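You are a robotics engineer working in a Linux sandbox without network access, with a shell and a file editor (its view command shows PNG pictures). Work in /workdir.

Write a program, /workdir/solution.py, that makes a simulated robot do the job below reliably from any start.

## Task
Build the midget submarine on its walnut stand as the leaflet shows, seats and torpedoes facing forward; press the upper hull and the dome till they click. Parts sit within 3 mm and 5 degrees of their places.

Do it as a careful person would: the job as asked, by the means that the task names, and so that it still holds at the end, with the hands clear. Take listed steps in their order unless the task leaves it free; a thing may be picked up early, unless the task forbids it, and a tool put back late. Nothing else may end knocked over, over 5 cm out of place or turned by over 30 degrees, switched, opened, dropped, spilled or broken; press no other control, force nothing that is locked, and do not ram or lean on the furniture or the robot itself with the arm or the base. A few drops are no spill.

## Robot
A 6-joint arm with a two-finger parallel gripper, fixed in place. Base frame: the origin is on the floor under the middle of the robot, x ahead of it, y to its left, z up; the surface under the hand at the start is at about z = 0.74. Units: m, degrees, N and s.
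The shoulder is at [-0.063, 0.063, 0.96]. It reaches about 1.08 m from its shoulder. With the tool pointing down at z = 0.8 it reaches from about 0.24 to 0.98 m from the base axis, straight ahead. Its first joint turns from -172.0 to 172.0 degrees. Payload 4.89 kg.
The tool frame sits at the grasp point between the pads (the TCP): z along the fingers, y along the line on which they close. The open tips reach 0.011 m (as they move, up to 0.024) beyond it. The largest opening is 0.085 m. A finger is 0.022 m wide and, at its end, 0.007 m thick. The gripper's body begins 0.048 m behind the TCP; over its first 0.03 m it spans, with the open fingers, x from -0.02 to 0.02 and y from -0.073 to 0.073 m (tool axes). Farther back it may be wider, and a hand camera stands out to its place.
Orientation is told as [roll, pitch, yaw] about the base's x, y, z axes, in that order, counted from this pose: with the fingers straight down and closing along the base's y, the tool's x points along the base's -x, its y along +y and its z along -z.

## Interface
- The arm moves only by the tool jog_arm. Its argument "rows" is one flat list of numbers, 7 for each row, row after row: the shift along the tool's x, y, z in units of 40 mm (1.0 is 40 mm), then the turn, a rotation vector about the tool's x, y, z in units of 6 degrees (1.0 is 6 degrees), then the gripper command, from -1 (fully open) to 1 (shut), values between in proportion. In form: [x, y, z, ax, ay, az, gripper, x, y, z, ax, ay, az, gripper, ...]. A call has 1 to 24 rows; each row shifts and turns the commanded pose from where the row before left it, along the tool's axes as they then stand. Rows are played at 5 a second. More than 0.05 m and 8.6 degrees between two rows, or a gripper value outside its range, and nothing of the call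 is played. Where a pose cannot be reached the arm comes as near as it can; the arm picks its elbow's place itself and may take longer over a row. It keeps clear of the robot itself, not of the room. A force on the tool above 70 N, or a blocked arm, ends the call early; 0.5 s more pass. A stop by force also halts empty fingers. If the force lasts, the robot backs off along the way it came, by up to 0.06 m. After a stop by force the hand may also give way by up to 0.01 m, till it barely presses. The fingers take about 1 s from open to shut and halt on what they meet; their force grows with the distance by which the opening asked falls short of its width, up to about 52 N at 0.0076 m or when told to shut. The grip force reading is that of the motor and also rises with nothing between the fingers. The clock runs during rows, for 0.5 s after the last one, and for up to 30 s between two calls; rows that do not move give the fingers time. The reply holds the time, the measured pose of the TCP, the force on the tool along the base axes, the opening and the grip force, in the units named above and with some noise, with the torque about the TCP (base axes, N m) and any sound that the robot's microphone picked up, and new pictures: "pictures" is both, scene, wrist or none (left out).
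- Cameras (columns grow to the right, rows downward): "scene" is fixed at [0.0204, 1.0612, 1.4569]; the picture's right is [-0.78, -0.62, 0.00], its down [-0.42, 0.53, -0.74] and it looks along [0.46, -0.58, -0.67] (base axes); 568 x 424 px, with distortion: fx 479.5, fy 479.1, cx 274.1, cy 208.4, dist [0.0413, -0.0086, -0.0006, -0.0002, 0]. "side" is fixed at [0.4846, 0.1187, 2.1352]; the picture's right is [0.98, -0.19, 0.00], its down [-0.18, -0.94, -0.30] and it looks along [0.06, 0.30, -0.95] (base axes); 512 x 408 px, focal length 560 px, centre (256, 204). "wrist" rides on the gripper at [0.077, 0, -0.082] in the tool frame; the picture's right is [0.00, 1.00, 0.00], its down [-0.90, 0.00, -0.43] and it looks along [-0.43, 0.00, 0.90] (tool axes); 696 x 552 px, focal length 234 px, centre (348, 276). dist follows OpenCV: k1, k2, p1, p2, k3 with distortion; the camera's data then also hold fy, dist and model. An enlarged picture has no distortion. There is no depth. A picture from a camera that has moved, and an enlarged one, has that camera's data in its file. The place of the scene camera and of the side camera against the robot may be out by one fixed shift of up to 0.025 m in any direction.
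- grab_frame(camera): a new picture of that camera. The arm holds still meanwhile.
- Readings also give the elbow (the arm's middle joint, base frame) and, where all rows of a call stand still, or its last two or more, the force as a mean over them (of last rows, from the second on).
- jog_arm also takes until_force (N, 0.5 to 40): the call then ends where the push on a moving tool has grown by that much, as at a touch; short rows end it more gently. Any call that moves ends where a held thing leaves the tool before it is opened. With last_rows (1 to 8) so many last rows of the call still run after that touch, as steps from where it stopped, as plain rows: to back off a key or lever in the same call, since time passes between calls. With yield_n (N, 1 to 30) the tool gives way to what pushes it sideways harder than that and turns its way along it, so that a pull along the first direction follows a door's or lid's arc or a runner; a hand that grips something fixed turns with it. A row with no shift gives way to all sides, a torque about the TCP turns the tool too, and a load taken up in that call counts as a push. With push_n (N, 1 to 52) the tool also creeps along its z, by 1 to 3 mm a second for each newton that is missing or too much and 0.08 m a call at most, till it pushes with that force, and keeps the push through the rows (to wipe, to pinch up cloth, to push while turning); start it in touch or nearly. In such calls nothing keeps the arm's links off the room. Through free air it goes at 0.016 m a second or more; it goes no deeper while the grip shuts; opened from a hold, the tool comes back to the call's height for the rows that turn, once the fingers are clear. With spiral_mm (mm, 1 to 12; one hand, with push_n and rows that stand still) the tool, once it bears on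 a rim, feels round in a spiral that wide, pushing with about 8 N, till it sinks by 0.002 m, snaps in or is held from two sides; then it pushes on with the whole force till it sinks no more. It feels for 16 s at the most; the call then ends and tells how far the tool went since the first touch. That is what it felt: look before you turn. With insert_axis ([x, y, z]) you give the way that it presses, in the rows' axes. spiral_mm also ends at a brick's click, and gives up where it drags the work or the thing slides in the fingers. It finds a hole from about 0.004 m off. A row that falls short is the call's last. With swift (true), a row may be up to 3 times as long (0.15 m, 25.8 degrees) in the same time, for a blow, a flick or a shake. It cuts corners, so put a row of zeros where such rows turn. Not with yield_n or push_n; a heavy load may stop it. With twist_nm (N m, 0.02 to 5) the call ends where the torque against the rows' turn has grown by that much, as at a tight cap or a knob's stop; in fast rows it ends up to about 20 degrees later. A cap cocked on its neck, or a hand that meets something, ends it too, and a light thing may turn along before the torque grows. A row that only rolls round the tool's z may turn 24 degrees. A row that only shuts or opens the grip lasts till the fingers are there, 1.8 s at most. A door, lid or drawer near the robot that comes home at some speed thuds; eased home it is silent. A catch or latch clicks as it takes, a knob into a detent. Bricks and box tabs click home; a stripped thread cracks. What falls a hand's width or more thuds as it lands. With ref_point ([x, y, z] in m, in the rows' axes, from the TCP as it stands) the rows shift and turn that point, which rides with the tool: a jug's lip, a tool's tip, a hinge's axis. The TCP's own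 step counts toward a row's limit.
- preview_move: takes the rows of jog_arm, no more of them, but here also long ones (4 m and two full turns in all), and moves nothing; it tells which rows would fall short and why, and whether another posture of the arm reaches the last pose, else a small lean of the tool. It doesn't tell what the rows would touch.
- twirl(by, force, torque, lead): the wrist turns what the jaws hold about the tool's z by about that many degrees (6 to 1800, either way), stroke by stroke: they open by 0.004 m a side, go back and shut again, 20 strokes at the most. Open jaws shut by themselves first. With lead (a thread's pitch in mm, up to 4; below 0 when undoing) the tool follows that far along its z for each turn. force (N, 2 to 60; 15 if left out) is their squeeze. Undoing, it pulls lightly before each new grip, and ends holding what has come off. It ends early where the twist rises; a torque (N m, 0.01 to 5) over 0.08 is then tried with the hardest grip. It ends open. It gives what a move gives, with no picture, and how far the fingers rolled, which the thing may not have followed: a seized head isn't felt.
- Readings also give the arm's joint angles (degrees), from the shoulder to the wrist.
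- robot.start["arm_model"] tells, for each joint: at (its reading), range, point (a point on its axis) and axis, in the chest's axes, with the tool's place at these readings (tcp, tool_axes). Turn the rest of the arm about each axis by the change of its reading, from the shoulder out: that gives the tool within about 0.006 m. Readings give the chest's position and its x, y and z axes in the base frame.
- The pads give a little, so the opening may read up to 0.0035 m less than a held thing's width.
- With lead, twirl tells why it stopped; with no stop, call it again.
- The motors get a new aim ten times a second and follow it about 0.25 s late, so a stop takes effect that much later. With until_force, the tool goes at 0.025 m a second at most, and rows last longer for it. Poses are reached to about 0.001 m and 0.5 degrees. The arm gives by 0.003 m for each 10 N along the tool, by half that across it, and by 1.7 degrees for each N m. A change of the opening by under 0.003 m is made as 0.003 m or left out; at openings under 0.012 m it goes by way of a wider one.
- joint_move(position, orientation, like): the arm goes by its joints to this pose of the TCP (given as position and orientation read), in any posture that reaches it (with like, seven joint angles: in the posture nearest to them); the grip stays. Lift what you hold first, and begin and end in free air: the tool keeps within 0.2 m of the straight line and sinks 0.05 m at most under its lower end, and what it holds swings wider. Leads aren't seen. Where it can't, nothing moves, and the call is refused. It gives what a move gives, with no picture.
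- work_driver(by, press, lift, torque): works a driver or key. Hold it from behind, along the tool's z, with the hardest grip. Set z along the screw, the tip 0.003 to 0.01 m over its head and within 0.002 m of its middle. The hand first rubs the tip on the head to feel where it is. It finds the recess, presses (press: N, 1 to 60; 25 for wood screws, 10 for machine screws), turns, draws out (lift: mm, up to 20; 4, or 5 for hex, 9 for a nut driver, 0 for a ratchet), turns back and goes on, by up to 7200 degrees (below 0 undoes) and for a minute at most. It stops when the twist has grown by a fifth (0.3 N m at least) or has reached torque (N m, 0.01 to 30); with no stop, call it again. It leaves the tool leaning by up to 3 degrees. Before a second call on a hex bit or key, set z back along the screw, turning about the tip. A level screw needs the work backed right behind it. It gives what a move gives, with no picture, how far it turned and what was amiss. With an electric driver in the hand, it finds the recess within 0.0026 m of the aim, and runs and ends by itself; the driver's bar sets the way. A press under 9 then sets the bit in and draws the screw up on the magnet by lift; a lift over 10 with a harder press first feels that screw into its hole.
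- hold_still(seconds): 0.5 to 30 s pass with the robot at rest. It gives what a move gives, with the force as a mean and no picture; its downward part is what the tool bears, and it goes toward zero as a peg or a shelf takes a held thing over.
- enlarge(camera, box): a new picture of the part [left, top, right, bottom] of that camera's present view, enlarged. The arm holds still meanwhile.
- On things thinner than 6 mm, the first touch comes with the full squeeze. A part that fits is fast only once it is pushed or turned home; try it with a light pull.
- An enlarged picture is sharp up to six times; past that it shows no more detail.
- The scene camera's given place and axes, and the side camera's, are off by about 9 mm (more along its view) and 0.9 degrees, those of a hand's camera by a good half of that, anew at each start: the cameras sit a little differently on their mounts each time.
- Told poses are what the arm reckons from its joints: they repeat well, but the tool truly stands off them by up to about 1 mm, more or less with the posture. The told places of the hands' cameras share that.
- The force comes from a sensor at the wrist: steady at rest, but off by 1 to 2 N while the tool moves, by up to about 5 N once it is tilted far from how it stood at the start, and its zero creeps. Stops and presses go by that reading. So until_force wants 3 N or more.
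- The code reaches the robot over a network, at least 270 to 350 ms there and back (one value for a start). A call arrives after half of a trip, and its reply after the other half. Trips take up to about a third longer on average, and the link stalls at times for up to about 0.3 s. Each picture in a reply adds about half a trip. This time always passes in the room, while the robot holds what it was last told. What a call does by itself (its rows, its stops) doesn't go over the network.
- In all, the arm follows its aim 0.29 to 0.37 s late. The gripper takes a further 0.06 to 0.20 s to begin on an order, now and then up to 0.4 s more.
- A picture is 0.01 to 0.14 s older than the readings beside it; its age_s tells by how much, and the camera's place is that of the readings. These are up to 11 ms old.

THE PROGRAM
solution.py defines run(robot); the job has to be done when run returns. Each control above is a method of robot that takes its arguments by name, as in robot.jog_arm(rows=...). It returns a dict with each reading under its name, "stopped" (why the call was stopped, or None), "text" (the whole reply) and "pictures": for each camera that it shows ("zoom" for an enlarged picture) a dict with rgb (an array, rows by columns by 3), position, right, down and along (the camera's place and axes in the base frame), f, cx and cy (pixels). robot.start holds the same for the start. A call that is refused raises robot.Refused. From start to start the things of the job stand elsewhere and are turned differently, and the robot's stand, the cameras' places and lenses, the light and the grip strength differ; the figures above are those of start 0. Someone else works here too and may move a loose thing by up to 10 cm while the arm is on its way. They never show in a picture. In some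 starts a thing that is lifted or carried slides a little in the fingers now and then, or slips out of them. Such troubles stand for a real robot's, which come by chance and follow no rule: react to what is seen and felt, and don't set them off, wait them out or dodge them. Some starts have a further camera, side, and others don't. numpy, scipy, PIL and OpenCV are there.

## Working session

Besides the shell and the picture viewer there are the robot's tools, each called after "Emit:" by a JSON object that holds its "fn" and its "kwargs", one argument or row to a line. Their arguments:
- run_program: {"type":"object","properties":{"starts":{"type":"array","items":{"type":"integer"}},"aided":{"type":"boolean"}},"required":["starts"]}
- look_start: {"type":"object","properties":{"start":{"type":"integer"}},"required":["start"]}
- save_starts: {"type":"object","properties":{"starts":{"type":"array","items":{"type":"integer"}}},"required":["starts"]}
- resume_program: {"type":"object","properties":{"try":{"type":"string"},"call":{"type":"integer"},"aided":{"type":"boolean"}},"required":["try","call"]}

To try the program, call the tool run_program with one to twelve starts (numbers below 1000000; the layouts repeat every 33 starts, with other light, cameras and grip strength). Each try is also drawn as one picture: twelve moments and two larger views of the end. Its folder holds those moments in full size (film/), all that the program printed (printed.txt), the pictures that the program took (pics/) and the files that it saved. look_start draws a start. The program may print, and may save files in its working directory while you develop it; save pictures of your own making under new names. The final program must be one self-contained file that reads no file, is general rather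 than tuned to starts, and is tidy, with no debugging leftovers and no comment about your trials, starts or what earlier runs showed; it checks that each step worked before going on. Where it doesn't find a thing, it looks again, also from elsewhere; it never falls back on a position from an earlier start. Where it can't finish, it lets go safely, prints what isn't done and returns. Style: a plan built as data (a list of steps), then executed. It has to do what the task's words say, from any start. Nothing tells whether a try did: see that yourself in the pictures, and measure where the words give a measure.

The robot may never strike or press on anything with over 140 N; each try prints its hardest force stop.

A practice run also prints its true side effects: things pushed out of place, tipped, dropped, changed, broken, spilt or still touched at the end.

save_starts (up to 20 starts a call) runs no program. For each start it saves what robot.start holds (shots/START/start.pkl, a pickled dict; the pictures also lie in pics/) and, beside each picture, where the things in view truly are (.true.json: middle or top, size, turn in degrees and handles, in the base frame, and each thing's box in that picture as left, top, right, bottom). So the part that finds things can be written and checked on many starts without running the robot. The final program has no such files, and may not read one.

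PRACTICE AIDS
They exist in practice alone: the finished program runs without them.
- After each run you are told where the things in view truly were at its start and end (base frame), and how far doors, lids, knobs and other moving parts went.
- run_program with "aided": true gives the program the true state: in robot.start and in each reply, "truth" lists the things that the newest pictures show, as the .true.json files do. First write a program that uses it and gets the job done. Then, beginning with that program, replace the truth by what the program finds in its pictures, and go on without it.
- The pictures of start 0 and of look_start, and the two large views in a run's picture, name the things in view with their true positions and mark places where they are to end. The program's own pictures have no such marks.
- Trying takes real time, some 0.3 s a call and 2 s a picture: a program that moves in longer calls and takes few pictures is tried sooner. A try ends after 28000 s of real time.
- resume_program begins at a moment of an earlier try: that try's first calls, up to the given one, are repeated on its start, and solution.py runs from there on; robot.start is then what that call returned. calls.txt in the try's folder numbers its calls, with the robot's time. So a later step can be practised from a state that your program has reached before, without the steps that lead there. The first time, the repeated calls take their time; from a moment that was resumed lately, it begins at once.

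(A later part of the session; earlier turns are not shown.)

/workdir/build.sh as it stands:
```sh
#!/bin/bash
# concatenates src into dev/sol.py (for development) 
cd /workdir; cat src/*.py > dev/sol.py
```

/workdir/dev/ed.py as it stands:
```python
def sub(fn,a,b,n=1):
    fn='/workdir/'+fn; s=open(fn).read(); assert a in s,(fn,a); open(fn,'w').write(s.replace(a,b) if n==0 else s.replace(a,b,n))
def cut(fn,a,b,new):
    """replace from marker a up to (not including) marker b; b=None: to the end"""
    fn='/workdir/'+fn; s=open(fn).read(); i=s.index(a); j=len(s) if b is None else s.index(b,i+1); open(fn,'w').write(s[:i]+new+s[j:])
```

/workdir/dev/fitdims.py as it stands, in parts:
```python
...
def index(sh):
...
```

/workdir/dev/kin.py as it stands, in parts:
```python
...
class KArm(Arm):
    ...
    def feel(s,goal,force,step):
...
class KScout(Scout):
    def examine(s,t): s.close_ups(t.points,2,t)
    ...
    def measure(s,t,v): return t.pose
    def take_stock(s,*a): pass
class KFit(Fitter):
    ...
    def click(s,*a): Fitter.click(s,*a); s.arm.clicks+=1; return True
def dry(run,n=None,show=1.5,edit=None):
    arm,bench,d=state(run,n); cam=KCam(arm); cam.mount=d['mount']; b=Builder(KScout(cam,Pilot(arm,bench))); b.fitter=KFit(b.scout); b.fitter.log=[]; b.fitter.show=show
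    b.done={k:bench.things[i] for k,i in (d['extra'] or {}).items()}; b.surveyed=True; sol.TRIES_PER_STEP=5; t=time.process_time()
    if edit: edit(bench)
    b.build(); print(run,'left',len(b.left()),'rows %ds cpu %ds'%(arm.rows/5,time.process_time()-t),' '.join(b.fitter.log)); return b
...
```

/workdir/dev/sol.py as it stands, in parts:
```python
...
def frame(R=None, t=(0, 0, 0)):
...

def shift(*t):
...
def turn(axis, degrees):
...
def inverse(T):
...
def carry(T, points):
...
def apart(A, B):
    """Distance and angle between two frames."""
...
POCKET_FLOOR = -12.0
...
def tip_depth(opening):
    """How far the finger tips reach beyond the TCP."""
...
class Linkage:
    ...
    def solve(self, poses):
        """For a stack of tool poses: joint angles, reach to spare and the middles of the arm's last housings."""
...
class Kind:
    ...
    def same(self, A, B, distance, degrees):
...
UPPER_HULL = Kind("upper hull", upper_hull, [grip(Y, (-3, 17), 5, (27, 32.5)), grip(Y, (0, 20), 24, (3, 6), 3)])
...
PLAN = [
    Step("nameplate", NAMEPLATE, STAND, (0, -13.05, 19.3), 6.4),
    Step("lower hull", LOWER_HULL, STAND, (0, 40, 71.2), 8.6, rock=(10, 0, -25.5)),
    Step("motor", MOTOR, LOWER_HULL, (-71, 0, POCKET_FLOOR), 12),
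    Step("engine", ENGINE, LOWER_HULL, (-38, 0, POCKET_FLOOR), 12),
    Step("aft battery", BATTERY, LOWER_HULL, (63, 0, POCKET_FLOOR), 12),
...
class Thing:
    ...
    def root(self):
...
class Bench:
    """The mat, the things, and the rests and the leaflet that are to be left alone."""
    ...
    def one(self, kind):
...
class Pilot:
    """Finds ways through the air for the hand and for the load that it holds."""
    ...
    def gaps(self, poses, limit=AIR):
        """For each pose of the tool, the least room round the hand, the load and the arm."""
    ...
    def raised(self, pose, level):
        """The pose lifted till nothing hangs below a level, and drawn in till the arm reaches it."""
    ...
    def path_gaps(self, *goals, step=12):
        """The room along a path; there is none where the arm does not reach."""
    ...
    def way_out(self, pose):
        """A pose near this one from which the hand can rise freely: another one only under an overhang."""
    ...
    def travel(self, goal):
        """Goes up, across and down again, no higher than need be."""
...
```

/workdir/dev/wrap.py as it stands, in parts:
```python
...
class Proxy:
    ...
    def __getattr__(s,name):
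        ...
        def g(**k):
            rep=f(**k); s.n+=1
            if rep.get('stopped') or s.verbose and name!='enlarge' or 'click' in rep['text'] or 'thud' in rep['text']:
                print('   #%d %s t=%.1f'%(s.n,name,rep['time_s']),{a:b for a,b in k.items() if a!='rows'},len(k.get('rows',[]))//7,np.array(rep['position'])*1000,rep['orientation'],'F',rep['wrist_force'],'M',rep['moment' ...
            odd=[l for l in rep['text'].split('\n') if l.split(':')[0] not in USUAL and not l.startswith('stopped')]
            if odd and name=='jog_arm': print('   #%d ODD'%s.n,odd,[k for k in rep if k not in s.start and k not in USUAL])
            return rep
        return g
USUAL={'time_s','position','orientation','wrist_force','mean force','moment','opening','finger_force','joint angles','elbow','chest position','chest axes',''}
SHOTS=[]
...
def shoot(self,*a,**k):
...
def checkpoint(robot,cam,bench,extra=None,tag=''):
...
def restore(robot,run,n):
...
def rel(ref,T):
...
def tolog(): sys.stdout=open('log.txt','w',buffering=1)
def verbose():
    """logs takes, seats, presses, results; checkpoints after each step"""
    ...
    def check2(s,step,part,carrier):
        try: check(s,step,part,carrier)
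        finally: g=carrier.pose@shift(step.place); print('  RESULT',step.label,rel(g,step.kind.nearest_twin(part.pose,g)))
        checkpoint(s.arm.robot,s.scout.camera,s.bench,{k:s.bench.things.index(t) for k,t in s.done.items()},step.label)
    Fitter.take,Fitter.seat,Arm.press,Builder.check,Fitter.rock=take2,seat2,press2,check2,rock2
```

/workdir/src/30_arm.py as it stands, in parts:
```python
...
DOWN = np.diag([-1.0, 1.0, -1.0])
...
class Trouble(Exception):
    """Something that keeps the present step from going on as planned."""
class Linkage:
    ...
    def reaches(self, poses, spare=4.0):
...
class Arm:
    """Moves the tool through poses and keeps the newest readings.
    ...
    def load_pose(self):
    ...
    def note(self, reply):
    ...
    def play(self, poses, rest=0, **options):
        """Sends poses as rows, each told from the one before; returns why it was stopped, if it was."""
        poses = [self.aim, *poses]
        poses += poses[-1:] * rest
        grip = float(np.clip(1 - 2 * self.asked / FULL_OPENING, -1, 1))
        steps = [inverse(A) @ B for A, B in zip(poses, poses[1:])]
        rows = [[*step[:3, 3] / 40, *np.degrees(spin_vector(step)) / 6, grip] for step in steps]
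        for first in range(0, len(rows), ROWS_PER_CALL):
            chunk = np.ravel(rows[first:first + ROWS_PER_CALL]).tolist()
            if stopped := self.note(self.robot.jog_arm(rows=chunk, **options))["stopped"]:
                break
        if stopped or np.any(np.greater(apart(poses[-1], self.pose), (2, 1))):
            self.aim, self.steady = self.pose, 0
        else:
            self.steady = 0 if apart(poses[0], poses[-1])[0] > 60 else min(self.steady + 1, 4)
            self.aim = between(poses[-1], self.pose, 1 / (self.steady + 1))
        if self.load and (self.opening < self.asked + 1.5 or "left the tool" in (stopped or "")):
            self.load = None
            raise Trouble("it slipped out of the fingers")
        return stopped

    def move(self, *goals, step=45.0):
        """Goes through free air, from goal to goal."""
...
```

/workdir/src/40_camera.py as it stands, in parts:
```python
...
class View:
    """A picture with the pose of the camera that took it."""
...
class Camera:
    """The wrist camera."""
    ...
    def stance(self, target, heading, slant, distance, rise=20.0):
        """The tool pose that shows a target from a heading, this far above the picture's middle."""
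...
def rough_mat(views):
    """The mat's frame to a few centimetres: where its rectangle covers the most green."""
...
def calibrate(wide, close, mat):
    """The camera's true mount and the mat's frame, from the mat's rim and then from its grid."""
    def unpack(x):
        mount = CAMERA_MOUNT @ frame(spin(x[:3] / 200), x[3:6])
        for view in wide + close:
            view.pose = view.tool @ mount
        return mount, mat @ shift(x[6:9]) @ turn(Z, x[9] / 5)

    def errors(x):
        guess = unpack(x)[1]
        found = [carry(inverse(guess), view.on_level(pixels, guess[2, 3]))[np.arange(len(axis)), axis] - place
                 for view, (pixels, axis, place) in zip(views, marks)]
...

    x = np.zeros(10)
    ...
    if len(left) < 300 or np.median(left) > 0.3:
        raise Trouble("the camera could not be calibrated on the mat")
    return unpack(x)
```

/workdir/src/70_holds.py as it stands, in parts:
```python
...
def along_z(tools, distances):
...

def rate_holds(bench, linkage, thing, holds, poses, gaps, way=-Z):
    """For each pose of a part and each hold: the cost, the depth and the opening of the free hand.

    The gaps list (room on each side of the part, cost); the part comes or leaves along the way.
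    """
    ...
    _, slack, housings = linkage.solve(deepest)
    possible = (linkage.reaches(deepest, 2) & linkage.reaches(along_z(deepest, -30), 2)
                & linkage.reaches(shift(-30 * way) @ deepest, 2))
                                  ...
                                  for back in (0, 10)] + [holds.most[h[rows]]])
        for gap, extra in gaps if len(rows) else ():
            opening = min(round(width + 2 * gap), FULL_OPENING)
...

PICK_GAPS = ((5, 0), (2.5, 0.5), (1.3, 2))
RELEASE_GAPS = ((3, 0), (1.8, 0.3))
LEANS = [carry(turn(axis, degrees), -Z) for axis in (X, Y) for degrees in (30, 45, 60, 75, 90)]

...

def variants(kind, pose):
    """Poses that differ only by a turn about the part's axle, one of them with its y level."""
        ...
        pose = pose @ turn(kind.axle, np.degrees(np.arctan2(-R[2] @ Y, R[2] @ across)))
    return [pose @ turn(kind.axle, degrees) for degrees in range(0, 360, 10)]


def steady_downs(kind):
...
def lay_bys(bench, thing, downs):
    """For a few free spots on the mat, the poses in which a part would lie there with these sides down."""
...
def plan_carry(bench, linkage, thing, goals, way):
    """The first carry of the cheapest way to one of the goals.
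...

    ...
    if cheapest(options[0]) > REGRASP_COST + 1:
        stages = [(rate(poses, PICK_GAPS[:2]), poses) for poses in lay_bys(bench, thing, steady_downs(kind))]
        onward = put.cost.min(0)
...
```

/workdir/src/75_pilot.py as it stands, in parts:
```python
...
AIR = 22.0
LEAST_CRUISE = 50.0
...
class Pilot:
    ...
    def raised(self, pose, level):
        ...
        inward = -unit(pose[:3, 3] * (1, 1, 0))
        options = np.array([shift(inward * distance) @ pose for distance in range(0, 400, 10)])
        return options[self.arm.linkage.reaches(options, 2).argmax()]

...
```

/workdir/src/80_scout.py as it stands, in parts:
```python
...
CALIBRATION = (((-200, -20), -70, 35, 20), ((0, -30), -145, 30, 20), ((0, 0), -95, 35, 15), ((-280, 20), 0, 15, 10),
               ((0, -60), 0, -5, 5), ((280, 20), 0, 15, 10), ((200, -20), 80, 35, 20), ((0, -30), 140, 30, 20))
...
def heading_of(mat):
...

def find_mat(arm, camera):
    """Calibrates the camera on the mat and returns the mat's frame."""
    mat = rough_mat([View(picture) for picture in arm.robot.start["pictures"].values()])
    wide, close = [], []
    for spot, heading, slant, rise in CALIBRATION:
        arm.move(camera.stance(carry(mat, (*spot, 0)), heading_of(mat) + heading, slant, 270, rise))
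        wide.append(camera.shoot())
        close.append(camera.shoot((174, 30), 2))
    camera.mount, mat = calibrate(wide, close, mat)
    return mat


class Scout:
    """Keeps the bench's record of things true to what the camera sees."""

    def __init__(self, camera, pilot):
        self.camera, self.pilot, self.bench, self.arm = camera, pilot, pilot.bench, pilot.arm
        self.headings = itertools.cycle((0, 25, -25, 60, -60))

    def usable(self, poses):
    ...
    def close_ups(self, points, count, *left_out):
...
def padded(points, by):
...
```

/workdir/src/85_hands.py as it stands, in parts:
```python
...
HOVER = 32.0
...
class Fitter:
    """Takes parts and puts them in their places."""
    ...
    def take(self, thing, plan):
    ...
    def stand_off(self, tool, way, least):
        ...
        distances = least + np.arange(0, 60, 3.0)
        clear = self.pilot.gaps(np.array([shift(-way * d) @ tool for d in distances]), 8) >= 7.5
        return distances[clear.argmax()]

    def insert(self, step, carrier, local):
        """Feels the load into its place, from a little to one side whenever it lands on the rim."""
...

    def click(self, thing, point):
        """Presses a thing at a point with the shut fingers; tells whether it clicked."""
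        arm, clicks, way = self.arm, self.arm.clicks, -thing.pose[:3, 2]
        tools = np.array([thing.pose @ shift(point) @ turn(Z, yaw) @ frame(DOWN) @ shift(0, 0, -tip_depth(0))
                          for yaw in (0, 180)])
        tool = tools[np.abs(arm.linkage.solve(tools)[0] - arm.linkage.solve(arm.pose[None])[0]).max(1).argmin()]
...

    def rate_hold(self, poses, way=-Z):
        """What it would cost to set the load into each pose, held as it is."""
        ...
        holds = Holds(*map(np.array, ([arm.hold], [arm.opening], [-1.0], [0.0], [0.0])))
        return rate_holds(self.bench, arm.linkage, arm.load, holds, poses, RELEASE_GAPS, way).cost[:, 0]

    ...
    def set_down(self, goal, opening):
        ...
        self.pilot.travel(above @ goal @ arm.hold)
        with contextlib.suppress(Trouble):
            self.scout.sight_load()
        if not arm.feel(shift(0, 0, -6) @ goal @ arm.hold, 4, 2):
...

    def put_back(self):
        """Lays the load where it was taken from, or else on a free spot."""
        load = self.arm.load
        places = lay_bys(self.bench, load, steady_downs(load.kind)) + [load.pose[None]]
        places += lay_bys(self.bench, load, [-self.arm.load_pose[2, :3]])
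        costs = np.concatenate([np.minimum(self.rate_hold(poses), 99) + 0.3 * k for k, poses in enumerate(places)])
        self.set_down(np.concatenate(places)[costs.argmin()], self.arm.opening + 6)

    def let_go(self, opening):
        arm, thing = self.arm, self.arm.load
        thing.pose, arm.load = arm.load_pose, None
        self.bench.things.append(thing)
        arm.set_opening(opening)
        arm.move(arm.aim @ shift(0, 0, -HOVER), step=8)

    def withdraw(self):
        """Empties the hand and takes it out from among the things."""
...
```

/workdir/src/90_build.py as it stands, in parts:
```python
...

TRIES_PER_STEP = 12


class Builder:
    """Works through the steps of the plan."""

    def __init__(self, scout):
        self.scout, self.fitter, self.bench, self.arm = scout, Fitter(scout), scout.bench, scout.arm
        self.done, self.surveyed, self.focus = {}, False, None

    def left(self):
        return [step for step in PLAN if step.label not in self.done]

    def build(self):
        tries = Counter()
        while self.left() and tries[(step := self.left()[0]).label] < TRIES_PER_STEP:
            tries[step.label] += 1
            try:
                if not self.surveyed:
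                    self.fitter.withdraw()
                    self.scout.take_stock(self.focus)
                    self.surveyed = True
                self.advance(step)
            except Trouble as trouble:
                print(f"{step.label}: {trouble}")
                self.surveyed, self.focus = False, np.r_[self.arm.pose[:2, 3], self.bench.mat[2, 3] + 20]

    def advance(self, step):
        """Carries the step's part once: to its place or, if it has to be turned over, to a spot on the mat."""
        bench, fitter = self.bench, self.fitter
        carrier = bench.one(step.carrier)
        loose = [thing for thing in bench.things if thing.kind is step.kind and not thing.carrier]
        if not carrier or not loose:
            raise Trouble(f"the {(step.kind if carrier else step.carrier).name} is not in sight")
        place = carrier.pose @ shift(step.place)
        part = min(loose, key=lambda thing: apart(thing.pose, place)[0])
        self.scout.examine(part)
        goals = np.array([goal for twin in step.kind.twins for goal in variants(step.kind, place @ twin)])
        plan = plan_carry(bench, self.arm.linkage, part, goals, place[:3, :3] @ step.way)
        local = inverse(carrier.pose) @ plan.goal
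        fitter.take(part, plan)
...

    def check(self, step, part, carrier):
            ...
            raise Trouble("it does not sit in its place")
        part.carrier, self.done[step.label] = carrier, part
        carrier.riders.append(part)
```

```bash
cd /workdir; python - <<'E'
import sys; sys.path.insert(0,'dev')
from ed import *
# finer goal variants, shorter retreat after a release
sub('src/70_holds.py','def variants(kind, pose):','def variants(kind, pose, degrees=10):')
sub('src/70_holds.py','return [pose @ turn(kind.axle, degrees) for degrees in range(0, 360, 10)]','return [pose @ turn(kind.axle, roll) for roll in np.arange(0, 360, degrees)]')
sub('src/70_holds.py','linkage.reaches(along_z(deepest, -30), 2)','linkage.reaches(along_z(deepest, -jaws.retreat), 2)')
sub('src/70_holds.py','def rate_holds(bench, linkage, thing, holds, poses, gaps, way=-Z):','def rate_holds(bench, linkage, thing, holds, poses, jaws, way=-Z):')
sub('src/70_holds.py','The gaps list (room on each side of the part, cost); the part comes or leaves along the way.','The part comes or leaves along the way.')
sub('src/70_holds.py','for gap, extra in gaps if len(rows) else ():','for gap, extra in jaws.gaps if len(rows) else ():')
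sub('src/70_holds.py','''PICK_GAPS = ((5, 0), (2.5, 0.5), (1.3, 2))
RELEASE_GAPS = ((3, 0), (1.8, 0.3))
''','''# What the free jaws need: a choice of (room on each side of the part, cost), and a run back along the fingers.
Jaws = namedtuple("Jaws", "gaps retreat")
PICK = Jaws(((5, 0), (2.5, 0.5), (1.3, 2)), 30)
PICK_ANEW = Jaws(PICK.gaps[:2], 30)
RELEASE = Jaws(((3, 0), (1.8, 0.3)), 12)
''')
sub('src/70_holds.py','PICK_GAPS[:2]','PICK_ANEW',0); sub('src/70_holds.py','PICK_GAPS','PICK',0); sub('src/70_holds.py','RELEASE_GAPS','RELEASE',0); sub('src/85_hands.py','RELEASE_GAPS','RELEASE',0)
sub('src/90_build.py','variants(step.kind, place @ twin)','variants(step.kind, place @ twin, 2.5)')
sub('src/85_hands.py','''        clear = self.pilot.gaps(np.array([shift(-way * d) @ tool for d in distances]), 8) >= 7.5
        return distances[clear.argmax()]''','''        poses = np.array([shift(-way * distance) @ tool for distance in distances])
        return distances[np.argmax(np.minimum(self.pilot.gaps(poses, 8), 7.5) + 99 * self.arm.linkage.reaches(poses, 2))]''')
sub('src/85_hands.py','''        arm.move(arm.aim @ shift(0, 0, -HOVER), step=8)
''','''        backs = along_z(np.tile(arm.aim, (6, 1, 1)), -np.linspace(HOVER, RELEASE.retreat, 6))
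        arm.move(backs[np.argmax(arm.linkage.reaches(backs, 2) + np.linspace(0.5, 0, 6))], step=8)
''')
cut('src/85_hands.py','    def put_back','    def let_go','''    def put_back(self):
        """Lays the load on a free spot or where it was taken from, or else straight down."""
        arm, load, opening = self.arm, self.arm.load, self.arm.opening + 6
        places = lay_bys(self.bench, load, steady_downs(load.kind)) + [load.pose[None]]
        places += lay_bys(self.bench, load, [-arm.load_pose[2, :3]])
        costs = [np.minimum(self.rate_hold(poses), 99) + 0.3 * k for k, poses in enumerate(places)]
        for k in np.argsort([cost.min() for cost in costs]):
            with contextlib.suppress(Trouble):
                if arm.load:
                    self.set_down(places[k][costs[k].argmin()], opening)
        if arm.load:
            arm.feel(shift(0, 0, -400) @ arm.aim, 4, 5)
            self.let_go(opening)

''')
sub('src/30_arm.py','''            if stopped := self.note(self.robot.jog_arm(rows=chunk, **options))["stopped"]:
                break
''','''            try:
                stopped = self.note(self.robot.jog_arm(rows=chunk, **options))["stopped"]
            except self.robot.Refused as refusal:
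                self.aim = self.pose
                raise Trouble(f"the move was refused: {refusal}") from None
            if stopped:
                break
''')
cut('src/80_scout.py','def find_mat','class Scout','''def find_mat(arm, camera):
    """Calibrates the camera on the mat and returns the mat's frame; each time it fails, it looks from elsewhere."""
    views = [View(picture) for picture in arm.robot.start["pictures"].values()]
    for veer in (0, 15, -15, 30):
        with contextlib.suppress(Trouble):
            mat, wide, close = rough_mat(views), [], []
            for spot, heading, slant, rise in CALIBRATION:
                pose = camera.stance(carry(mat, (*spot, 0)), heading_of(mat) + heading + veer, slant, 270, rise)
                if arm.linkage.reaches(pose[None])[0]:
                    arm.move(pose)
                    wide.append(camera.shoot())
                    close.append(camera.shoot((174, 30), 2))
            views += wide
            camera.mount, mat = calibrate(wide, close, mat)
            return mat
    raise Trouble("the camera could not be calibrated on the mat")


''')
sub('src/40_camera.py','raise Trouble("the camera could not be calibrated on the mat")','raise Trouble("the grid does not fit the pictures")')
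cut('src/90_build.py','TRIES_PER_STEP',None,'''TRIES_PER_STEP = 12
TOLERANCE = (2.4, 4.0)
SNAGS = (Trouble, ValueError, IndexError, cv2.error)


class Builder:
    """Works through the steps of the plan."""

    def __init__(self, scout):
        self.scout, self.fitter, self.bench, self.arm = scout, Fitter(scout), scout.bench, scout.arm
        self.done, self.surveyed, self.focus = {}, False, None

    def left(self):
        return [step for step in PLAN if step not in self.done]

    def build(self):
        """Goes on till the plan is done and reviewed, or one step has failed too often."""
        tries, reviewed = Counter(), False
        while self.left() or not reviewed:
            step = next(iter(self.left()), None)
            label = step.label if step else "last look"
            tries[label] += 1
            if tries[label] > TRIES_PER_STEP:
                return
            try:
                if not self.surveyed:
                    self.fitter.withdraw()
                    self.scout.take_stock(self.focus)
                    self.surveyed = True
                reviewed = (not step or step.kind is UPPER_HULL or tries[label] % 3 == 0) and self.review()
                if step in self.left()[:1]:
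                    reviewed = False
                    self.advance(step)
            except SNAGS as snag:
                print(f"{label}: {snag}")
                self.surveyed, self.focus = False, np.r_[self.arm.pose[:2, 3], self.bench.mat[2, 3] + 20]

    def advance(self, step):
        """Carries the step's part once: to its place or, if it has to be turned over, to a spot on the mat."""
        bench, fitter = self.bench, self.fitter
        carrier = bench.one(step.carrier)
        loose = [thing for thing in bench.things if thing.kind is step.kind and not thing.carrier]
        if not carrier or not loose:
            raise Trouble(f"the {(step.kind if carrier else step.carrier).name} is not in sight")
        place = carrier.pose @ shift(step.place)
        part = min(loose, key=lambda thing: apart(thing.pose, place)[0])
        self.scout.examine(part)
        clicks = self.arm.clicks
        if not step.kind.same(part.pose, place, *TOLERANCE):
            goals = np.array([goal for twin in step.kind.twins for goal in variants(step.kind, place @ twin, 2.5)])
            plan = plan_carry(bench, self.arm.linkage, part, goals, place[:3, :3] @ step.way)
            local = inverse(carrier.pose) @ plan.goal
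            fitter.take(part, plan)
            if not plan.final:
                return fitter.set_down(plan.goal, plan.release)
            fitter.insert(step, carrier, local)
            fitter.let_go(plan.release)
        if step.click and self.arm.clicks == clicks:
            fitter.click(part, carrier.pose @ shift(step.place) @ shift(step.click))
        self.check(step, part, carrier)
        part.carrier, self.done[step] = carrier, part
        carrier.riders.append(part)

    def check(self, step, part, carrier):
        views = self.scout.close_ups(padded(part.points, 8), 2, part)
        carrier.root.move(self.scout.measure(carrier, views) @ inverse(carrier.pose) @ carrier.root.pose)
        part.move(self.scout.measure(part, views))
        if not step.kind.same(part.pose, carrier.pose @ shift(step.place), *TOLERANCE):
            raise Trouble("it does not sit in its place")

    def review(self):
        """Looks over the mounted parts that can still be reached; one that has left its place is to be done again."""
        closed = any(step.kind is UPPER_HULL for step in self.done)
        open_to_view = {step: part for step, part in self.done.items() if not part.riders
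                        and not (closed and step.place[2] == POCKET_FLOOR)}
        if open_to_view:
            views = self.scout.close_ups(np.concatenate([part.points for part in open_to_view.values()]), 4,
                                         *open_to_view.values())
        for step, part in open_to_view.items():
            with contextlib.suppress(Trouble):
                if step.kind.same(self.scout.measure(part, views), part.pose, 1.5, 3):
                    continue
            try:
                self.check(step, part, part.carrier)
            except Trouble:
                part.carrier.riders.remove(self.done.pop(step))
                part.carrier = None
                raise Trouble(f"the {step.label} has left its place") from None
        return True

    def retire(self):
        """Lets go of whatever is held and raises the hand clear of the work."""
        with contextlib.suppress(*SNAGS):
            self.fitter.withdraw()
            pilot = self.scout.pilot
            pilot.travel(pilot.raised(self.arm.pose, self.bench.mat[2, 3] + 230))


def run(robot):
    arm = Arm(robot)
    camera = Camera(arm)
    try:
        bench = Bench(find_mat(arm, camera))
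    except Trouble as trouble:
        print(f"Nothing is done: {trouble}.")
        return
    builder = Builder(Scout(camera, Pilot(arm, bench)))
    builder.build()
    builder.retire()
    left = ", ".join(step.label for step in builder.left())
    print(f"Not done: {left}." if left else "The submarine is built.")
''')
sub('src/85_hands.py','''    def click(self, thing, point):
        """Presses a thing at a point with the shut fingers; tells whether it clicked."""
        arm, clicks, way = self.arm, self.arm.clicks, -thing.pose[:3, 2]
        tools = np.array([thing.pose @ shift(point) @ turn(Z, yaw) @ frame(DOWN) @ shift(0, 0, -tip_depth(0))
                          for yaw in (0, 180)])''','''    def click(self, spot):
        """Presses down at a spot with the shut fingers; tells whether it clicked."""
        arm, clicks, way = self.arm, self.arm.clicks, -spot[:3, 2]
        tools = np.array([spot @ turn(Z, yaw) @ frame(DOWN) @ shift(0, 0, -tip_depth(0)) for yaw in (0, 180)])''')
sub('src/90_build.py','fitter.click(part, carrier.pose','fitter.click(carrier.pose')
# Step must be hashable: use labels
sub('src/90_build.py','if step not in self.done]','if step.label not in self.done]')
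sub('src/90_build.py','self.done[step] = carrier','self.done[step.label] = carrier')
sub('src/90_build.py','if step in self.left()[:1]:','if step:')
cut('src/90_build.py','        closed = any','            with contextlib.suppress(Trouble):\n                if step.kind.same(self.scout','''        steps = [step for step in PLAN if step.label in self.done and not self.done[step.label].riders
                 and not (step.place[2] == POCKET_FLOOR and UPPER_HULL.name in self.done)]
        parts = [self.done[step.label] for step in steps]
        views = parts and self.scout.close_ups(np.concatenate([part.points for part in parts]), 4, *parts)
        for step, part in zip(steps, parts):
''')
sub('src/90_build.py','self.done.pop(step)','self.done.pop(step.label)')
cut('src/90_build.py','        tries, reviewed = Counter','            except SNAGS','''        tries = Counter()
        while True:
            step = next(iter(self.left()), None)
            label = step.label if step else "last look"
            tries[label] += 1
            if tries[label] > TRIES_PER_STEP:
                return
            try:
                if not self.surveyed:
                    self.fitter.withdraw()
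                    self.scout.take_stock(self.focus)
                    self.surveyed = True
                if not step or step.kind is UPPER_HULL or tries[label] % 4 == 0:
                    self.review()
                if not step:
                    return
                self.advance(step)
''')
sub('src/90_build.py','''from None
        return True
''','''from None
''')
# dev wrapper
sub('dev/wrap.py','''        checkpoint(s.arm.robot,s.scout.camera,s.bench,{k:s.bench.things.index(t) for k,t in s.done.items()},step.label)
''','''    adv=Builder.advance
    def adv2(s,step):
        checkpoint(s.arm.robot,s.scout.camera,s.bench,{k:s.bench.things.index(t) for k,t in s.done.items()},'before '+step.label); adv(s,step)
    Builder.advance=adv2
''')
sub('dev/wrap.py',"'chest axes',''}","'chest axes','',\"joints allow a turn about the tool's z of\"}")
sub('dev/wrap.py',"and not l.startswith('stopped')]","and not l.startswith(('stopped','joints allow'))]")
sub('dev/kin.py',"    def take_stock(s,*a): pass","    def take_stock(s,*a): pass")
E
./build.sh; cat > solution.py <<'E'
import sys; sys.path.insert(0,'/workdir/dev')
from wrap import *
RUN,CALL=None,94
def run(robot):
    tolog(); verbose(); sol.TRIES_PER_STEP=5; sol.SNAGS=(Trouble,)
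    try:
        if not RUN: return sol.run(Proxy(robot))
        robot,arm,cam,bench,done=restore(robot,RUN,CALL); scout=Scout(cam,Pilot(arm,bench)); scout.n_stock=1
        b=Builder(scout); b.surveyed=True; b.done={k:bench.things[i] for k,i in (done or {}).items()}
        b.build(); b.retire(); print('left',[s.label for s in b.left()])
    except Exception: traceback.print_exc(file=sys.stdout)
E
cd dev; sed -i 's/show=1.5/show=1.5/' kin.py; python kin.py 025_start9 025_start5
```

```text
port torpedo: there is no clear way there
port torpedo: there is no clear way there
port torpedo: there is no clear way there
port torpedo: there is no clear way there
port torpedo: there is no clear way there
025_start9 left 2 rows 758s cpu 37s battery*(13.7 44>45 w25/35) battery(4.8 59>29 w25/35) seat(2.9 14>14 w21/31) bulkhead(2.4 14>14 w39/49)
025_start5 left 0 rows 754s cpu 28s battery*(13.7 45>45 w25/35) battery(4.8 59>29 w25/35) seat*(6.1 0>0 w21/31) tail fin(2.1 29>30 w12/23)
```

```bash
cd /workdir; cat > dev/t3.py <<'E'
from kin import *
run='025_start9'
P=sol.PLAN[:]; del sol.PLAN[-2:]
b=dry(run,show=99); sol.PLAN[:]=P; bench,arm=b.bench,b.arm; L=arm.linkage; pilot=b.scout.pilot
tr=Pilot.travel
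def travel(s,goal):
    try: tr(s,goal)
    except Trouble:
        start=arm.pose; print('goal slack',L.solve(goal[None])[1],'gap',s.gaps(goal[None]),rel(bench.one(LOWER_HULL).pose,goal@inverse(frame(DOWN))))
        leave,enter=s.way_out(start),s.way_out(goal); print(rel(goal,enter))
        for h in (50,100,150,200,250):
            up, over = (s.raised(pose, bench.mat[2, 3] + h) for pose in (leave, enter))
            print(h,s.path_gaps(up,over).min(),s.path_gaps(start,leave,up).min(),s.path_gaps(over,enter,goal).round(1),(over-enter)[:3,3])
        raise
Pilot.travel=travel
b.advance(P[-2])
E
cd dev; python t3.py 2>&1 | head -30
```

```text
025_start9 left 0 rows 649s cpu 28s battery*(13.7 44>45 w25/35)
goal slack [8.89] gap [8.19] t[17.   52.85 29.25] r[   0.    -27.38 -177.91]
t[0. 0. 0.] r[0. 0. 0.]
50 8.192367628305774 19.631933780598114 [8.2 8.2 8.2] [0. 0. 0.]
100 14.709044954839898 19.631933780598114 [14.7 10.7 10.6  8.2  8.2] [ 0.   0.  27.1]
150 10.339282458450002 19.631933780598114 [10.3  5.6  4.6  3.4  6.2  7.2  7.8  8.2  8.2] [-15.36 -12.81  77.1 ]
200 17.85878751764802 19.631933780598114 [17.9 12.4 10.1 13.  11.6  8.3  5.8  3.9  6.6  8.2  7.9  8.2  8.2] [-23.04 -19.22 127.1 ]
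250 22.0 19.631933780598114 [22.  22.  22.  22.  20.4 11.2  6.4  6.5 10.7  8.7  4.6  3.4  2.3  5.4  6.9  7.5  8.2  8.2] [-38.39 -32.03 177.1 ]
Traceback (most recent call last):
  File "/workdir/dev/t3.py", line 16, in <module>
    b.advance(P[-2])
    ~~~~~~~~~^^^^^^^
  File "/workdir/dev/sol.py", line 2136, in advance
    fitter.insert(step, carrier, local)
    ~~~~~~~~~~~~~^^^^^^^^^^^^^^^^^^^^^^
  File "/workdir/dev/sol.py", line 1973, in insert
    self.pilot.travel(back @ carrier.pose @ local @ arm.hold)
    ~~~~~~~~~~~~~~~~~^^^^^^^^^^^^^^^^^^^^^^^^^^^^^^^^^^^^^^^^
  File "/workdir/dev/t3.py", line 7, in travel
    try: tr(s,goal)
         ~~^^^^^^^^
  File "/workdir/dev/sol.py", line 1709, in travel
    raise Trouble("there is no clear way there")
sol.Trouble: there is no clear way there
```

```bash
cd /workdir; python - <<'E'
import sys; sys.path.insert(0,'dev')
from ed import *
sub('src/75_pilot.py','range(0, 400, 10)','range(0, 400, 4)')
cut('src/75_pilot.py','    def travel',None,'''    def ascent(self, pose, level):
        """Poses on the way from this one up to a level: straight up, as far as the arm's reach allows."""
        out = self.way_out(pose)
        top = self.raised(out, level)
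        if np.allclose(top[:2], out[:2]):
            return [out, top]
        return [out] + [self.raised(out, height) for height in np.linspace(level - (top - out)[2, 3], level, 6)[1:]]

    def travel(self, goal):
        """Goes up, across and down again, no higher than need be."""
        start, paths = self.arm.pose, []
        leave, enter = self.way_out(start), self.way_out(goal)
        room = np.minimum(self.gaps(np.array([start, goal])), 8) - 3
        for level in self.bench.mat[2, 3] + np.arange(LEAST_CRUISE, 420, 25):
            up, down = self.ascent(leave, level), self.ascent(enter, level)[::-1]
            margin = self.path_gaps(up[-1], down[0]).min() - AIR + 1
            if margin > -10:
                margin = min(margin / 3, self.path_gaps(start, *up).min() - room[0], self.path_gaps(*down, goal).min() - room[1])
            paths.append((margin, up + down))
            if margin >= 0:
                break
        margin, path = max(paths, key=lambda path: path[0])
        if margin < -3:
            raise Trouble("there is no clear way there")
        self.arm.move(*path, goal)
''')
sub('src/75_pilot.py','''        out = self.way_out(pose)
        top = self.raised(out, level)
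        if np.allclose(top[:2], out[:2]):
            return [out, top]
        return [out] + [self.raised(out, height) for height in np.linspace(level - (top - out)[2, 3], level, 6)[1:]]
''','''        top = self.raised(pose, level)
        if np.allclose(top[:2], pose[:2]):
            return [pose, top]
        return [pose] + [self.raised(pose, height) for height in np.linspace(level - (top - pose)[2, 3], level, 6)[1:]]
''')
E
./build.sh; cd dev; python kin.py 025_start9 025_start1 025_start23
```

```text
025_start9 left 0 rows 728s cpu 33s battery*(13.7 44>45 w25/35) battery(4.8 59>29 w25/35) seat(2.9 14>14 w21/31) bulkhead(2.4 14>14 w39/49)
025_start1 left 0 rows 730s cpu 25s motor(2.2 30>30 w21/31) battery*(13.7 44>45 w25/35) battery(4.8 60>29 w25/35)
025_start23 left 0 rows 697s cpu 26s battery(2.5 30>30 w25/35)
```

Emit:
{"fn": "run_program", "kwargs": {
  "starts": [1,9,13,23,0,7]
}}

```text
start 1: the program ran to its end; ended at 1905 s after 898 calls; force stops 0; side effects: none; picture: runs/026_start1/film.png
truly, at the start (base frame, m): lower hull middle [0.305, 0.564, 0.77], turned -45.0 degrees; blue electric motor middle [0.429, 0.645, 0.764], turned 96.0 degrees; green diesel engine middle [0.337, 0.857, 0.764], turned -137.0 degrees; cream bulkhead middle [0.447, 0.793, 0.766], turned -45.0 degrees; crew seat middle [0.324, 0.707, 0.764], turned 51.0 degrees; red battery bank middle [0.276, 0.745, 0.762], turned -44.0 degrees; cream bulkhead middle [0.397, 0.843, 0.766], turned -45.0 degrees; crew seat middle [0.352, 0.656, 0.764], turned -26.0 degrees; red battery bank middle [0.297, 0.813, 0.762], turned -144.0 degrees; conning tower middle [0.672, 0.285, 0.769], turned -45.0 degrees; silver periscope middle [0.779, 0.355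, 0.785], turned -45.0 degrees; black air mast middle [0.713, 0.462, 0.772], turned -165.0 degrees; bow casing middle [0.681, 0.346, 0.756], turned -40.0 degrees; tail fin middle [0.888, 0.392, 0.767], turned -131.0 degrees; ring propeller middle [0.727, 0.236, 0.764], turned -129.0 degrees; red-nosed torpedo middle [0.549, 0.692, 0.765], turned -45.0 degrees
truly, at the end (base frame, m): lower hull middle [0.544, 0.541, 0.807], turned -45.0 degrees; blue electric motor middle [0.499, 0.585, 0.823], turned 135.0 degrees; green diesel engine middle [0.523, 0.562, 0.823], turned 135.0 degrees; cream bulkhead middle [0.539, 0.546, 0.825], turned -45.0 degrees; crew seat middle [0.568, 0.516, 0.823], turned -45.0 degrees; red battery bank middle [0.594, 0.491, 0.822], turned -45.0 degrees; cream bulkhead middle [0.581, 0.505, 0.825], turned -45.0 degrees; crew seat middle [0.551, 0.534, 0.823], turned -45.0 degrees; red battery bank middle [0.616, 0.47, 0.821], turned 135.0 degrees; conning tower middle [0.673, 0.286, 0.769], turned -45.0 degrees; silver periscope middle [0.78, 0.355, 0.785], turned -45.0 degrees; black air mast middle [0.713, 0.463, 0.772], turned -165.0 degrees; bow casing middle [0.236, 0.659, 0.756], turned 75.0 degrees; tail fin middle [0.454, 0.63, 0.856], turned -45.0 degrees; ring propeller middle [0.727, 0.237, 0.764], turned -129.0 degrees; red-nosed torpedo middle [0.549, 0.692, 0.765], turned -45.0 degrees

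start 9: the program ran to its end; ended at 1483 s after 764 calls; force stops 0; side effects: none; picture: runs/026_start9/film.png
truly, at the start (base frame, m): lower hull middle [0.376, 0.564, 0.77], turned -45.0 degrees; blue electric motor middle [0.4, 0.676, 0.764], turned -134.0 degrees; green diesel engine middle [0.479, 0.726, 0.764], turned 146.0 degrees; cream bulkhead middle [0.518, 0.793, 0.766], turned -45.0 degrees; crew seat middle [0.5, 0.678, 0.764], turned 112.0 degrees; red battery bank middle [0.449, 0.62, 0.762], turned 144.0 degrees; cream bulkhead middle [0.468, 0.843, 0.766], turned -45.0 degrees; crew seat middle [0.458, 0.783, 0.764], turned -176.0 degrees; red battery bank middle [0.371, 0.795, 0.762], turned 43.0 degrees; conning tower middle [0.827, 0.239, 0.769], turned -141.0 degrees; silver periscope middle [0.85, 0.355, 0.785], turned -45.0 degrees; black air mast middle [0.791, 0.436, 0.772], turned 35.0 degrees; bow casing middle [0.696, 0.346, 0.756], turned -47.0 degrees; tail fin middle [0.752, 0.293, 0.767], turned 44.0 degrees; ring propeller middle [0.613, 0.421, 0.764], turned 41.0 degrees; red-nosed torpedo middle [0.619, 0.692, 0.765], turned -45.0 degrees
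truly, at the end (base frame, m): lower hull middle [0.616, 0.542, 0.807], turned -45.0 degrees; blue electric motor middle [0.571, 0.586, 0.823], turned -45.0 degrees; green diesel engine middle [0.594, 0.563, 0.823], turned 135.0 degrees; cream bulkhead middle [0.611, 0.546, 0.825], turned -45.0 degrees; crew seat middle [0.623, 0.535, 0.823], turned -44.0 degrees; red battery bank middle [0.666, 0.492, 0.822], turned 135.0 degrees; cream bulkhead middle [0.623, 0.492, 0.774], turned 45.0 degrees; crew seat middle [0.64, 0.518, 0.823], turned -45.0 degrees; red battery bank middle [0.688, 0.47, 0.821], turned -45.0 degrees; conning tower middle [0.827, 0.239, 0.769], turned -141.0 degrees; silver periscope middle [0.85, 0.355, 0.785], turned -45.0 degrees; black air mast middle [0.791, 0.436, 0.772], turned 35.0 degrees; bow casing middle [0.696, 0.346, 0.756], turned -47.0 degrees; tail fin middle [0.752, 0.293, 0.767], turned 44.0 degrees; ring propeller middle [0.613, 0.421, 0.764], turned 41.0 degrees; red-nosed torpedo middle [0.619, 0.692, 0.765], turned -45.0 degrees

start 13: the program ran to its end; ended at 615 s after 318 calls; force stops 0; side effects: none; picture: runs/026_start13/film.png
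truly, at the start (base frame, m): lower hull middle [0.235, 0.564, 0.77], turned -45.0 degrees; blue electric motor middle [0.364, 0.643, 0.764], turned -21.0 degrees; green diesel engine middle [0.243, 0.813, 0.764], turned -50.0 degrees; cream bulkhead middle [0.376, 0.793, 0.766], turned -45.0 degrees; crew seat middle [0.424, 0.454, 0.764], turned -38.0 degrees; red battery bank middle [0.298, 0.863, 0.762], turned -14.0 degrees; cream bulkhead middle [0.327, 0.843, 0.766], turned -45.0 degrees; crew seat middle [0.411, 0.696, 0.764], turned -133.0 degrees; red battery bank middle [0.33, 0.68, 0.762], turned 164.0 degrees; conning tower middle [0.601, 0.285, 0.769], turned -45.0 degrees; silver periscope middle [0.709, 0.355, 0.785], turned -45.0 degrees; black air mast middle [0.572, 0.373, 0.772], turned 136.0 degrees; bow casing middle [0.781, 0.301, 0.756], turned -77.0 degrees; tail fin middle [0.705, 0.416, 0.767], turned -134.0 degrees; ring propeller middle [0.472, 0.411, 0.764], turned 18.0 degrees; red-nosed torpedo middle [0.478, 0.692, 0.765], turned -45.0 degrees
truly, at the end (base frame, m): lower hull middle [0.474, 0.542, 0.809], turned -45.0 degrees; blue electric motor middle [0.364, 0.643, 0.764], turned -21.0 degrees; green diesel engine middle [0.243, 0.813, 0.764], turned -50.0 degrees; cream bulkhead middle [0.376, 0.793, 0.766], turned -45.0 degrees; crew seat middle [0.424, 0.454, 0.764], turned -38.0 degrees; red battery bank middle [0.298, 0.863, 0.762], turned -14.0 degrees; cream bulkhead middle [0.327, 0.843, 0.766], turned -45.0 degrees; crew seat middle [0.411, 0.697, 0.764], turned -133.0 degrees; red battery bank middle [0.33, 0.68, 0.762], turned 164.0 degrees; conning tower middle [0.601, 0.285, 0.769], turned -45.0 degrees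; silver periscope middle [0.709, 0.355, 0.785], turned -45.0 degrees; black air mast middle [0.572, 0.373, 0.772], turned 136.0 degrees; bow casing middle [0.781, 0.301, 0.756], turned -77.0 degrees; tail fin middle [0.705, 0.417, 0.767], turned -134.0 degrees; ring propeller middle [0.472, 0.411, 0.764], turned 18.0 degrees; red-nosed torpedo middle [0.478, 0.692, 0.765], turned -45.0 degrees

start 23: the program ran to its end; ended at 488 s after 266 calls; force stops 0; side effects: none; picture: runs/026_start23/film.png
truly, at the start (base frame, m): lower hull middle [0.204, 0.559, 0.77], turned -48.0 degrees; blue electric motor middle [0.311, 0.735, 0.764], turned 41.0 degrees; green diesel engine middle [0.25, 0.706, 0.764], turned -34.0 degrees; cream bulkhead middle [0.376, 0.793, 0.766], turned -45.0 degrees; crew seat middle [0.289, 0.873, 0.764], turned -51.0 degrees; red battery bank middle [0.359, 0.64, 0.762], turned -5.0 degrees; cream bulkhead middle [0.327, 0.843, 0.766], turned -45.0 degrees; crew seat middle [0.297, 0.659, 0.764], turned 68.0 degrees; red battery bank middle [0.231, 0.817, 0.762], turned -125.0 degrees; conning tower middle [0.601, 0.285, 0.769], turned -45.0 degrees; silver periscope middle [0.709, 0.355, 0.785], turned -45.0 degrees; black air mast middle [0.669, 0.444, 0.772], turned -154.0 degrees; bow casing middle [0.822, 0.345, 0.756], turned -12.0 degrees; tail fin middle [0.645, 0.205, 0.767], turned 5.0 degrees; ring propeller middle [0.75, 0.383, 0.764], turned -163.0 degrees; red-nosed torpedo middle [0.478, 0.692, 0.765], turned -45.0 degrees
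truly, at the end (base frame, m): lower hull middle [0.204, 0.559, 0.77], turned -48.0 degrees; blue electric motor middle [0.311, 0.735, 0.764], turned 41.0 degrees; green diesel engine middle [0.25, 0.706, 0.764], turned -34.0 degrees; cream bulkhead middle [0.376, 0.793, 0.766], turned -45.0 degrees; crew seat middle [0.289, 0.873, 0.764], turned -51.0 degrees; red battery bank middle [0.359, 0.64, 0.762], turned -5.0 degrees; cream bulkhead middle [0.327, 0.843, 0.766], turned -45.0 degrees; crew seat middle [0.297, 0.659, 0.764], turned 68.0 degrees; red battery bank middle [0.231, 0.817, 0.762], turned -125.0 degrees; conning tower middle [0.601, 0.285, 0.769], turned -45.0 degrees; silver periscope middle [0.709, 0.355, 0.785], turned -45.0 degrees; black air mast middle [0.669, 0.444, 0.772], turned -154.0 degrees; bow casing middle [0.822, 0.345, 0.756], turned -12.0 degrees; tail fin middle [0.645, 0.205, 0.767], turned 5.0 degrees; ring propeller middle [0.75, 0.383, 0.764], turned -163.0 degrees; red-nosed torpedo middle [0.478, 0.692, 0.765], turned -45.0 degrees

start 0: the program ran to its end; ended at 980 s after 446 calls; force stops 0; side effects: none; picture: runs/026_start0/film.png
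truly, at the start (base frame, m): lower hull middle [0.315, 0.592, 0.77], turned -45.0 degrees; blue electric motor middle [0.395, 0.797, 0.764], turned -160.0 degrees; green diesel engine middle [0.451, 0.709, 0.764], turned 129.0 degrees; cream bulkhead middle [0.482, 0.829, 0.766], turned -45.0 degrees; crew seat middle [0.349, 0.688, 0.764], turned 70.0 degrees; red battery bank middle [0.338, 0.83, 0.762], turned -11.0 degrees; cream bulkhead middle [0.433, 0.878, 0.766], turned -45.0 degrees; crew seat middle [0.274, 0.792, 0.764], turned -160.0 degrees; red battery bank middle [0.391, 0.883, 0.762], turned 142.0 degrees; conning tower middle [0.718, 0.444, 0.769], turned 26.0 degrees; silver periscope middle [0.815, 0.39, 0.785], turned -45.0 degrees; black air mast middle [0.689, 0.565, 0.772], turned 142.0 degrees; bow casing middle [0.734, 0.331, 0.756], turned -31.0 degrees; tail fin middle [0.96, 0.455, 0.748], turned -116.0 degrees; ring propeller middle [0.867, 0.414, 0.764], turned -67.0 degrees; red-nosed torpedo middle [0.584, 0.727, 0.765], turned -45.0 degrees
truly, at the end (base frame, m): lower hull middle [0.578, 0.576, 0.807], turned -45.0 degrees; blue electric motor middle [0.534, 0.62, 0.823], turned 135.0 degrees; green diesel engine middle [0.557, 0.597, 0.823], turned 135.0 degrees; cream bulkhead middle [0.574, 0.581, 0.825], turned -45.0 degrees; crew seat middle [0.585, 0.569, 0.823], turned -45.0 degrees; red battery bank middle [0.629, 0.526, 0.822], turned -45.0 degrees; cream bulkhead middle [0.459, 0.531, 0.752], turned 45.0 degrees; crew seat middle [0.604, 0.551, 0.823], turned -45.0 degrees; red battery bank middle [0.651, 0.504, 0.821], turned 135.0 degrees; conning tower middle [0.718, 0.444, 0.769], turned 26.0 degrees; silver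 periscope middle [0.815, 0.391, 0.785], turned -45.0 degrees; black air mast middle [0.69, 0.565, 0.772], turned 142.0 degrees; bow casing middle [0.734, 0.331, 0.756], turned -31.0 degrees; tail fin middle [0.96, 0.455, 0.748], turned -116.0 degrees; ring propeller middle [0.867, 0.415, 0.764], turned -67.0 degrees; red-nosed torpedo middle [0.584, 0.727, 0.765], turned -45.0 degrees

start 7: the program ran to its end; ended at 560 s after 324 calls; force stops 0; side effects: none; picture: runs/026_start7/film.png
truly, at the start (base frame, m): lower hull middle [0.235, 0.494, 0.77], turned -45.0 degrees; blue electric motor middle [0.383, 0.656, 0.764], turned 165.0 degrees; green diesel engine middle [0.147, 0.725, 0.753], turned 59.0 degrees; cream bulkhead middle [0.376, 0.723, 0.766], turned -45.0 degrees; crew seat middle [0.45, 0.325, 0.764], turned -120.0 degrees; red battery bank middle [0.313, 0.553, 0.762], turned 149.0 degrees; cream bulkhead middle [0.327, 0.772, 0.766], turned -45.0 degrees; crew seat middle [0.324, 0.621, 0.764], turned 134.0 degrees; red battery bank middle [0.231, 0.639, 0.762], turned 92.0 degrees; conning tower middle [0.599, 0.234, 0.769], turned 137.0 degrees; silver periscope middle [0.709, 0.284, 0.785], turned -45.0 degrees; black air mast middle [0.636, 0.412, 0.772], turned 54.0 degrees; bow casing middle [0.623, 0.328, 0.756], turned 19.0 degrees; tail fin middle [0.67, 0.127, 0.767], turned -117.0 degrees; ring propeller middle [0.715, 0.346, 0.764], turned -13.0 degrees; red-nosed torpedo middle [0.478, 0.621, 0.765], turned -45.0 degrees
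truly, at the end (base frame, m): lower hull middle [0.235, 0.494, 0.77], turned -45.0 degrees; blue electric motor middle [0.383, 0.656, 0.764], turned 165.0 degrees; green diesel engine middle [0.147, 0.725, 0.753], turned 59.0 degrees; cream bulkhead middle [0.376, 0.723, 0.766], turned -45.0 degrees; crew seat middle [0.45, 0.325, 0.764], turned -120.0 degrees; red battery bank middle [0.313, 0.553, 0.762], turned 149.0 degrees; cream bulkhead middle [0.327, 0.772, 0.766], turned -45.0 degrees; crew seat middle [0.324, 0.621, 0.764], turned 134.0 degrees; red battery bank middle [0.231, 0.639, 0.762], turned 92.0 degrees; conning tower middle [0.599, 0.234, 0.769], turned 137.0 degrees; silver periscope middle [0.709, 0.284, 0.785], turned -45.0 degrees; black air mast middle [0.636, 0.412, 0.772], turned 54.0 degrees; bow casing middle [0.623, 0.328, 0.756], turned 19.0 degrees; tail fin middle [0.67, 0.127, 0.767], turned -117.0 degrees; ring propeller middle [0.715, 0.346, 0.764], turned -13.0 degrees; red-nosed torpedo middle [0.478, 0.621, 0.765], turned -45.0 degrees
```

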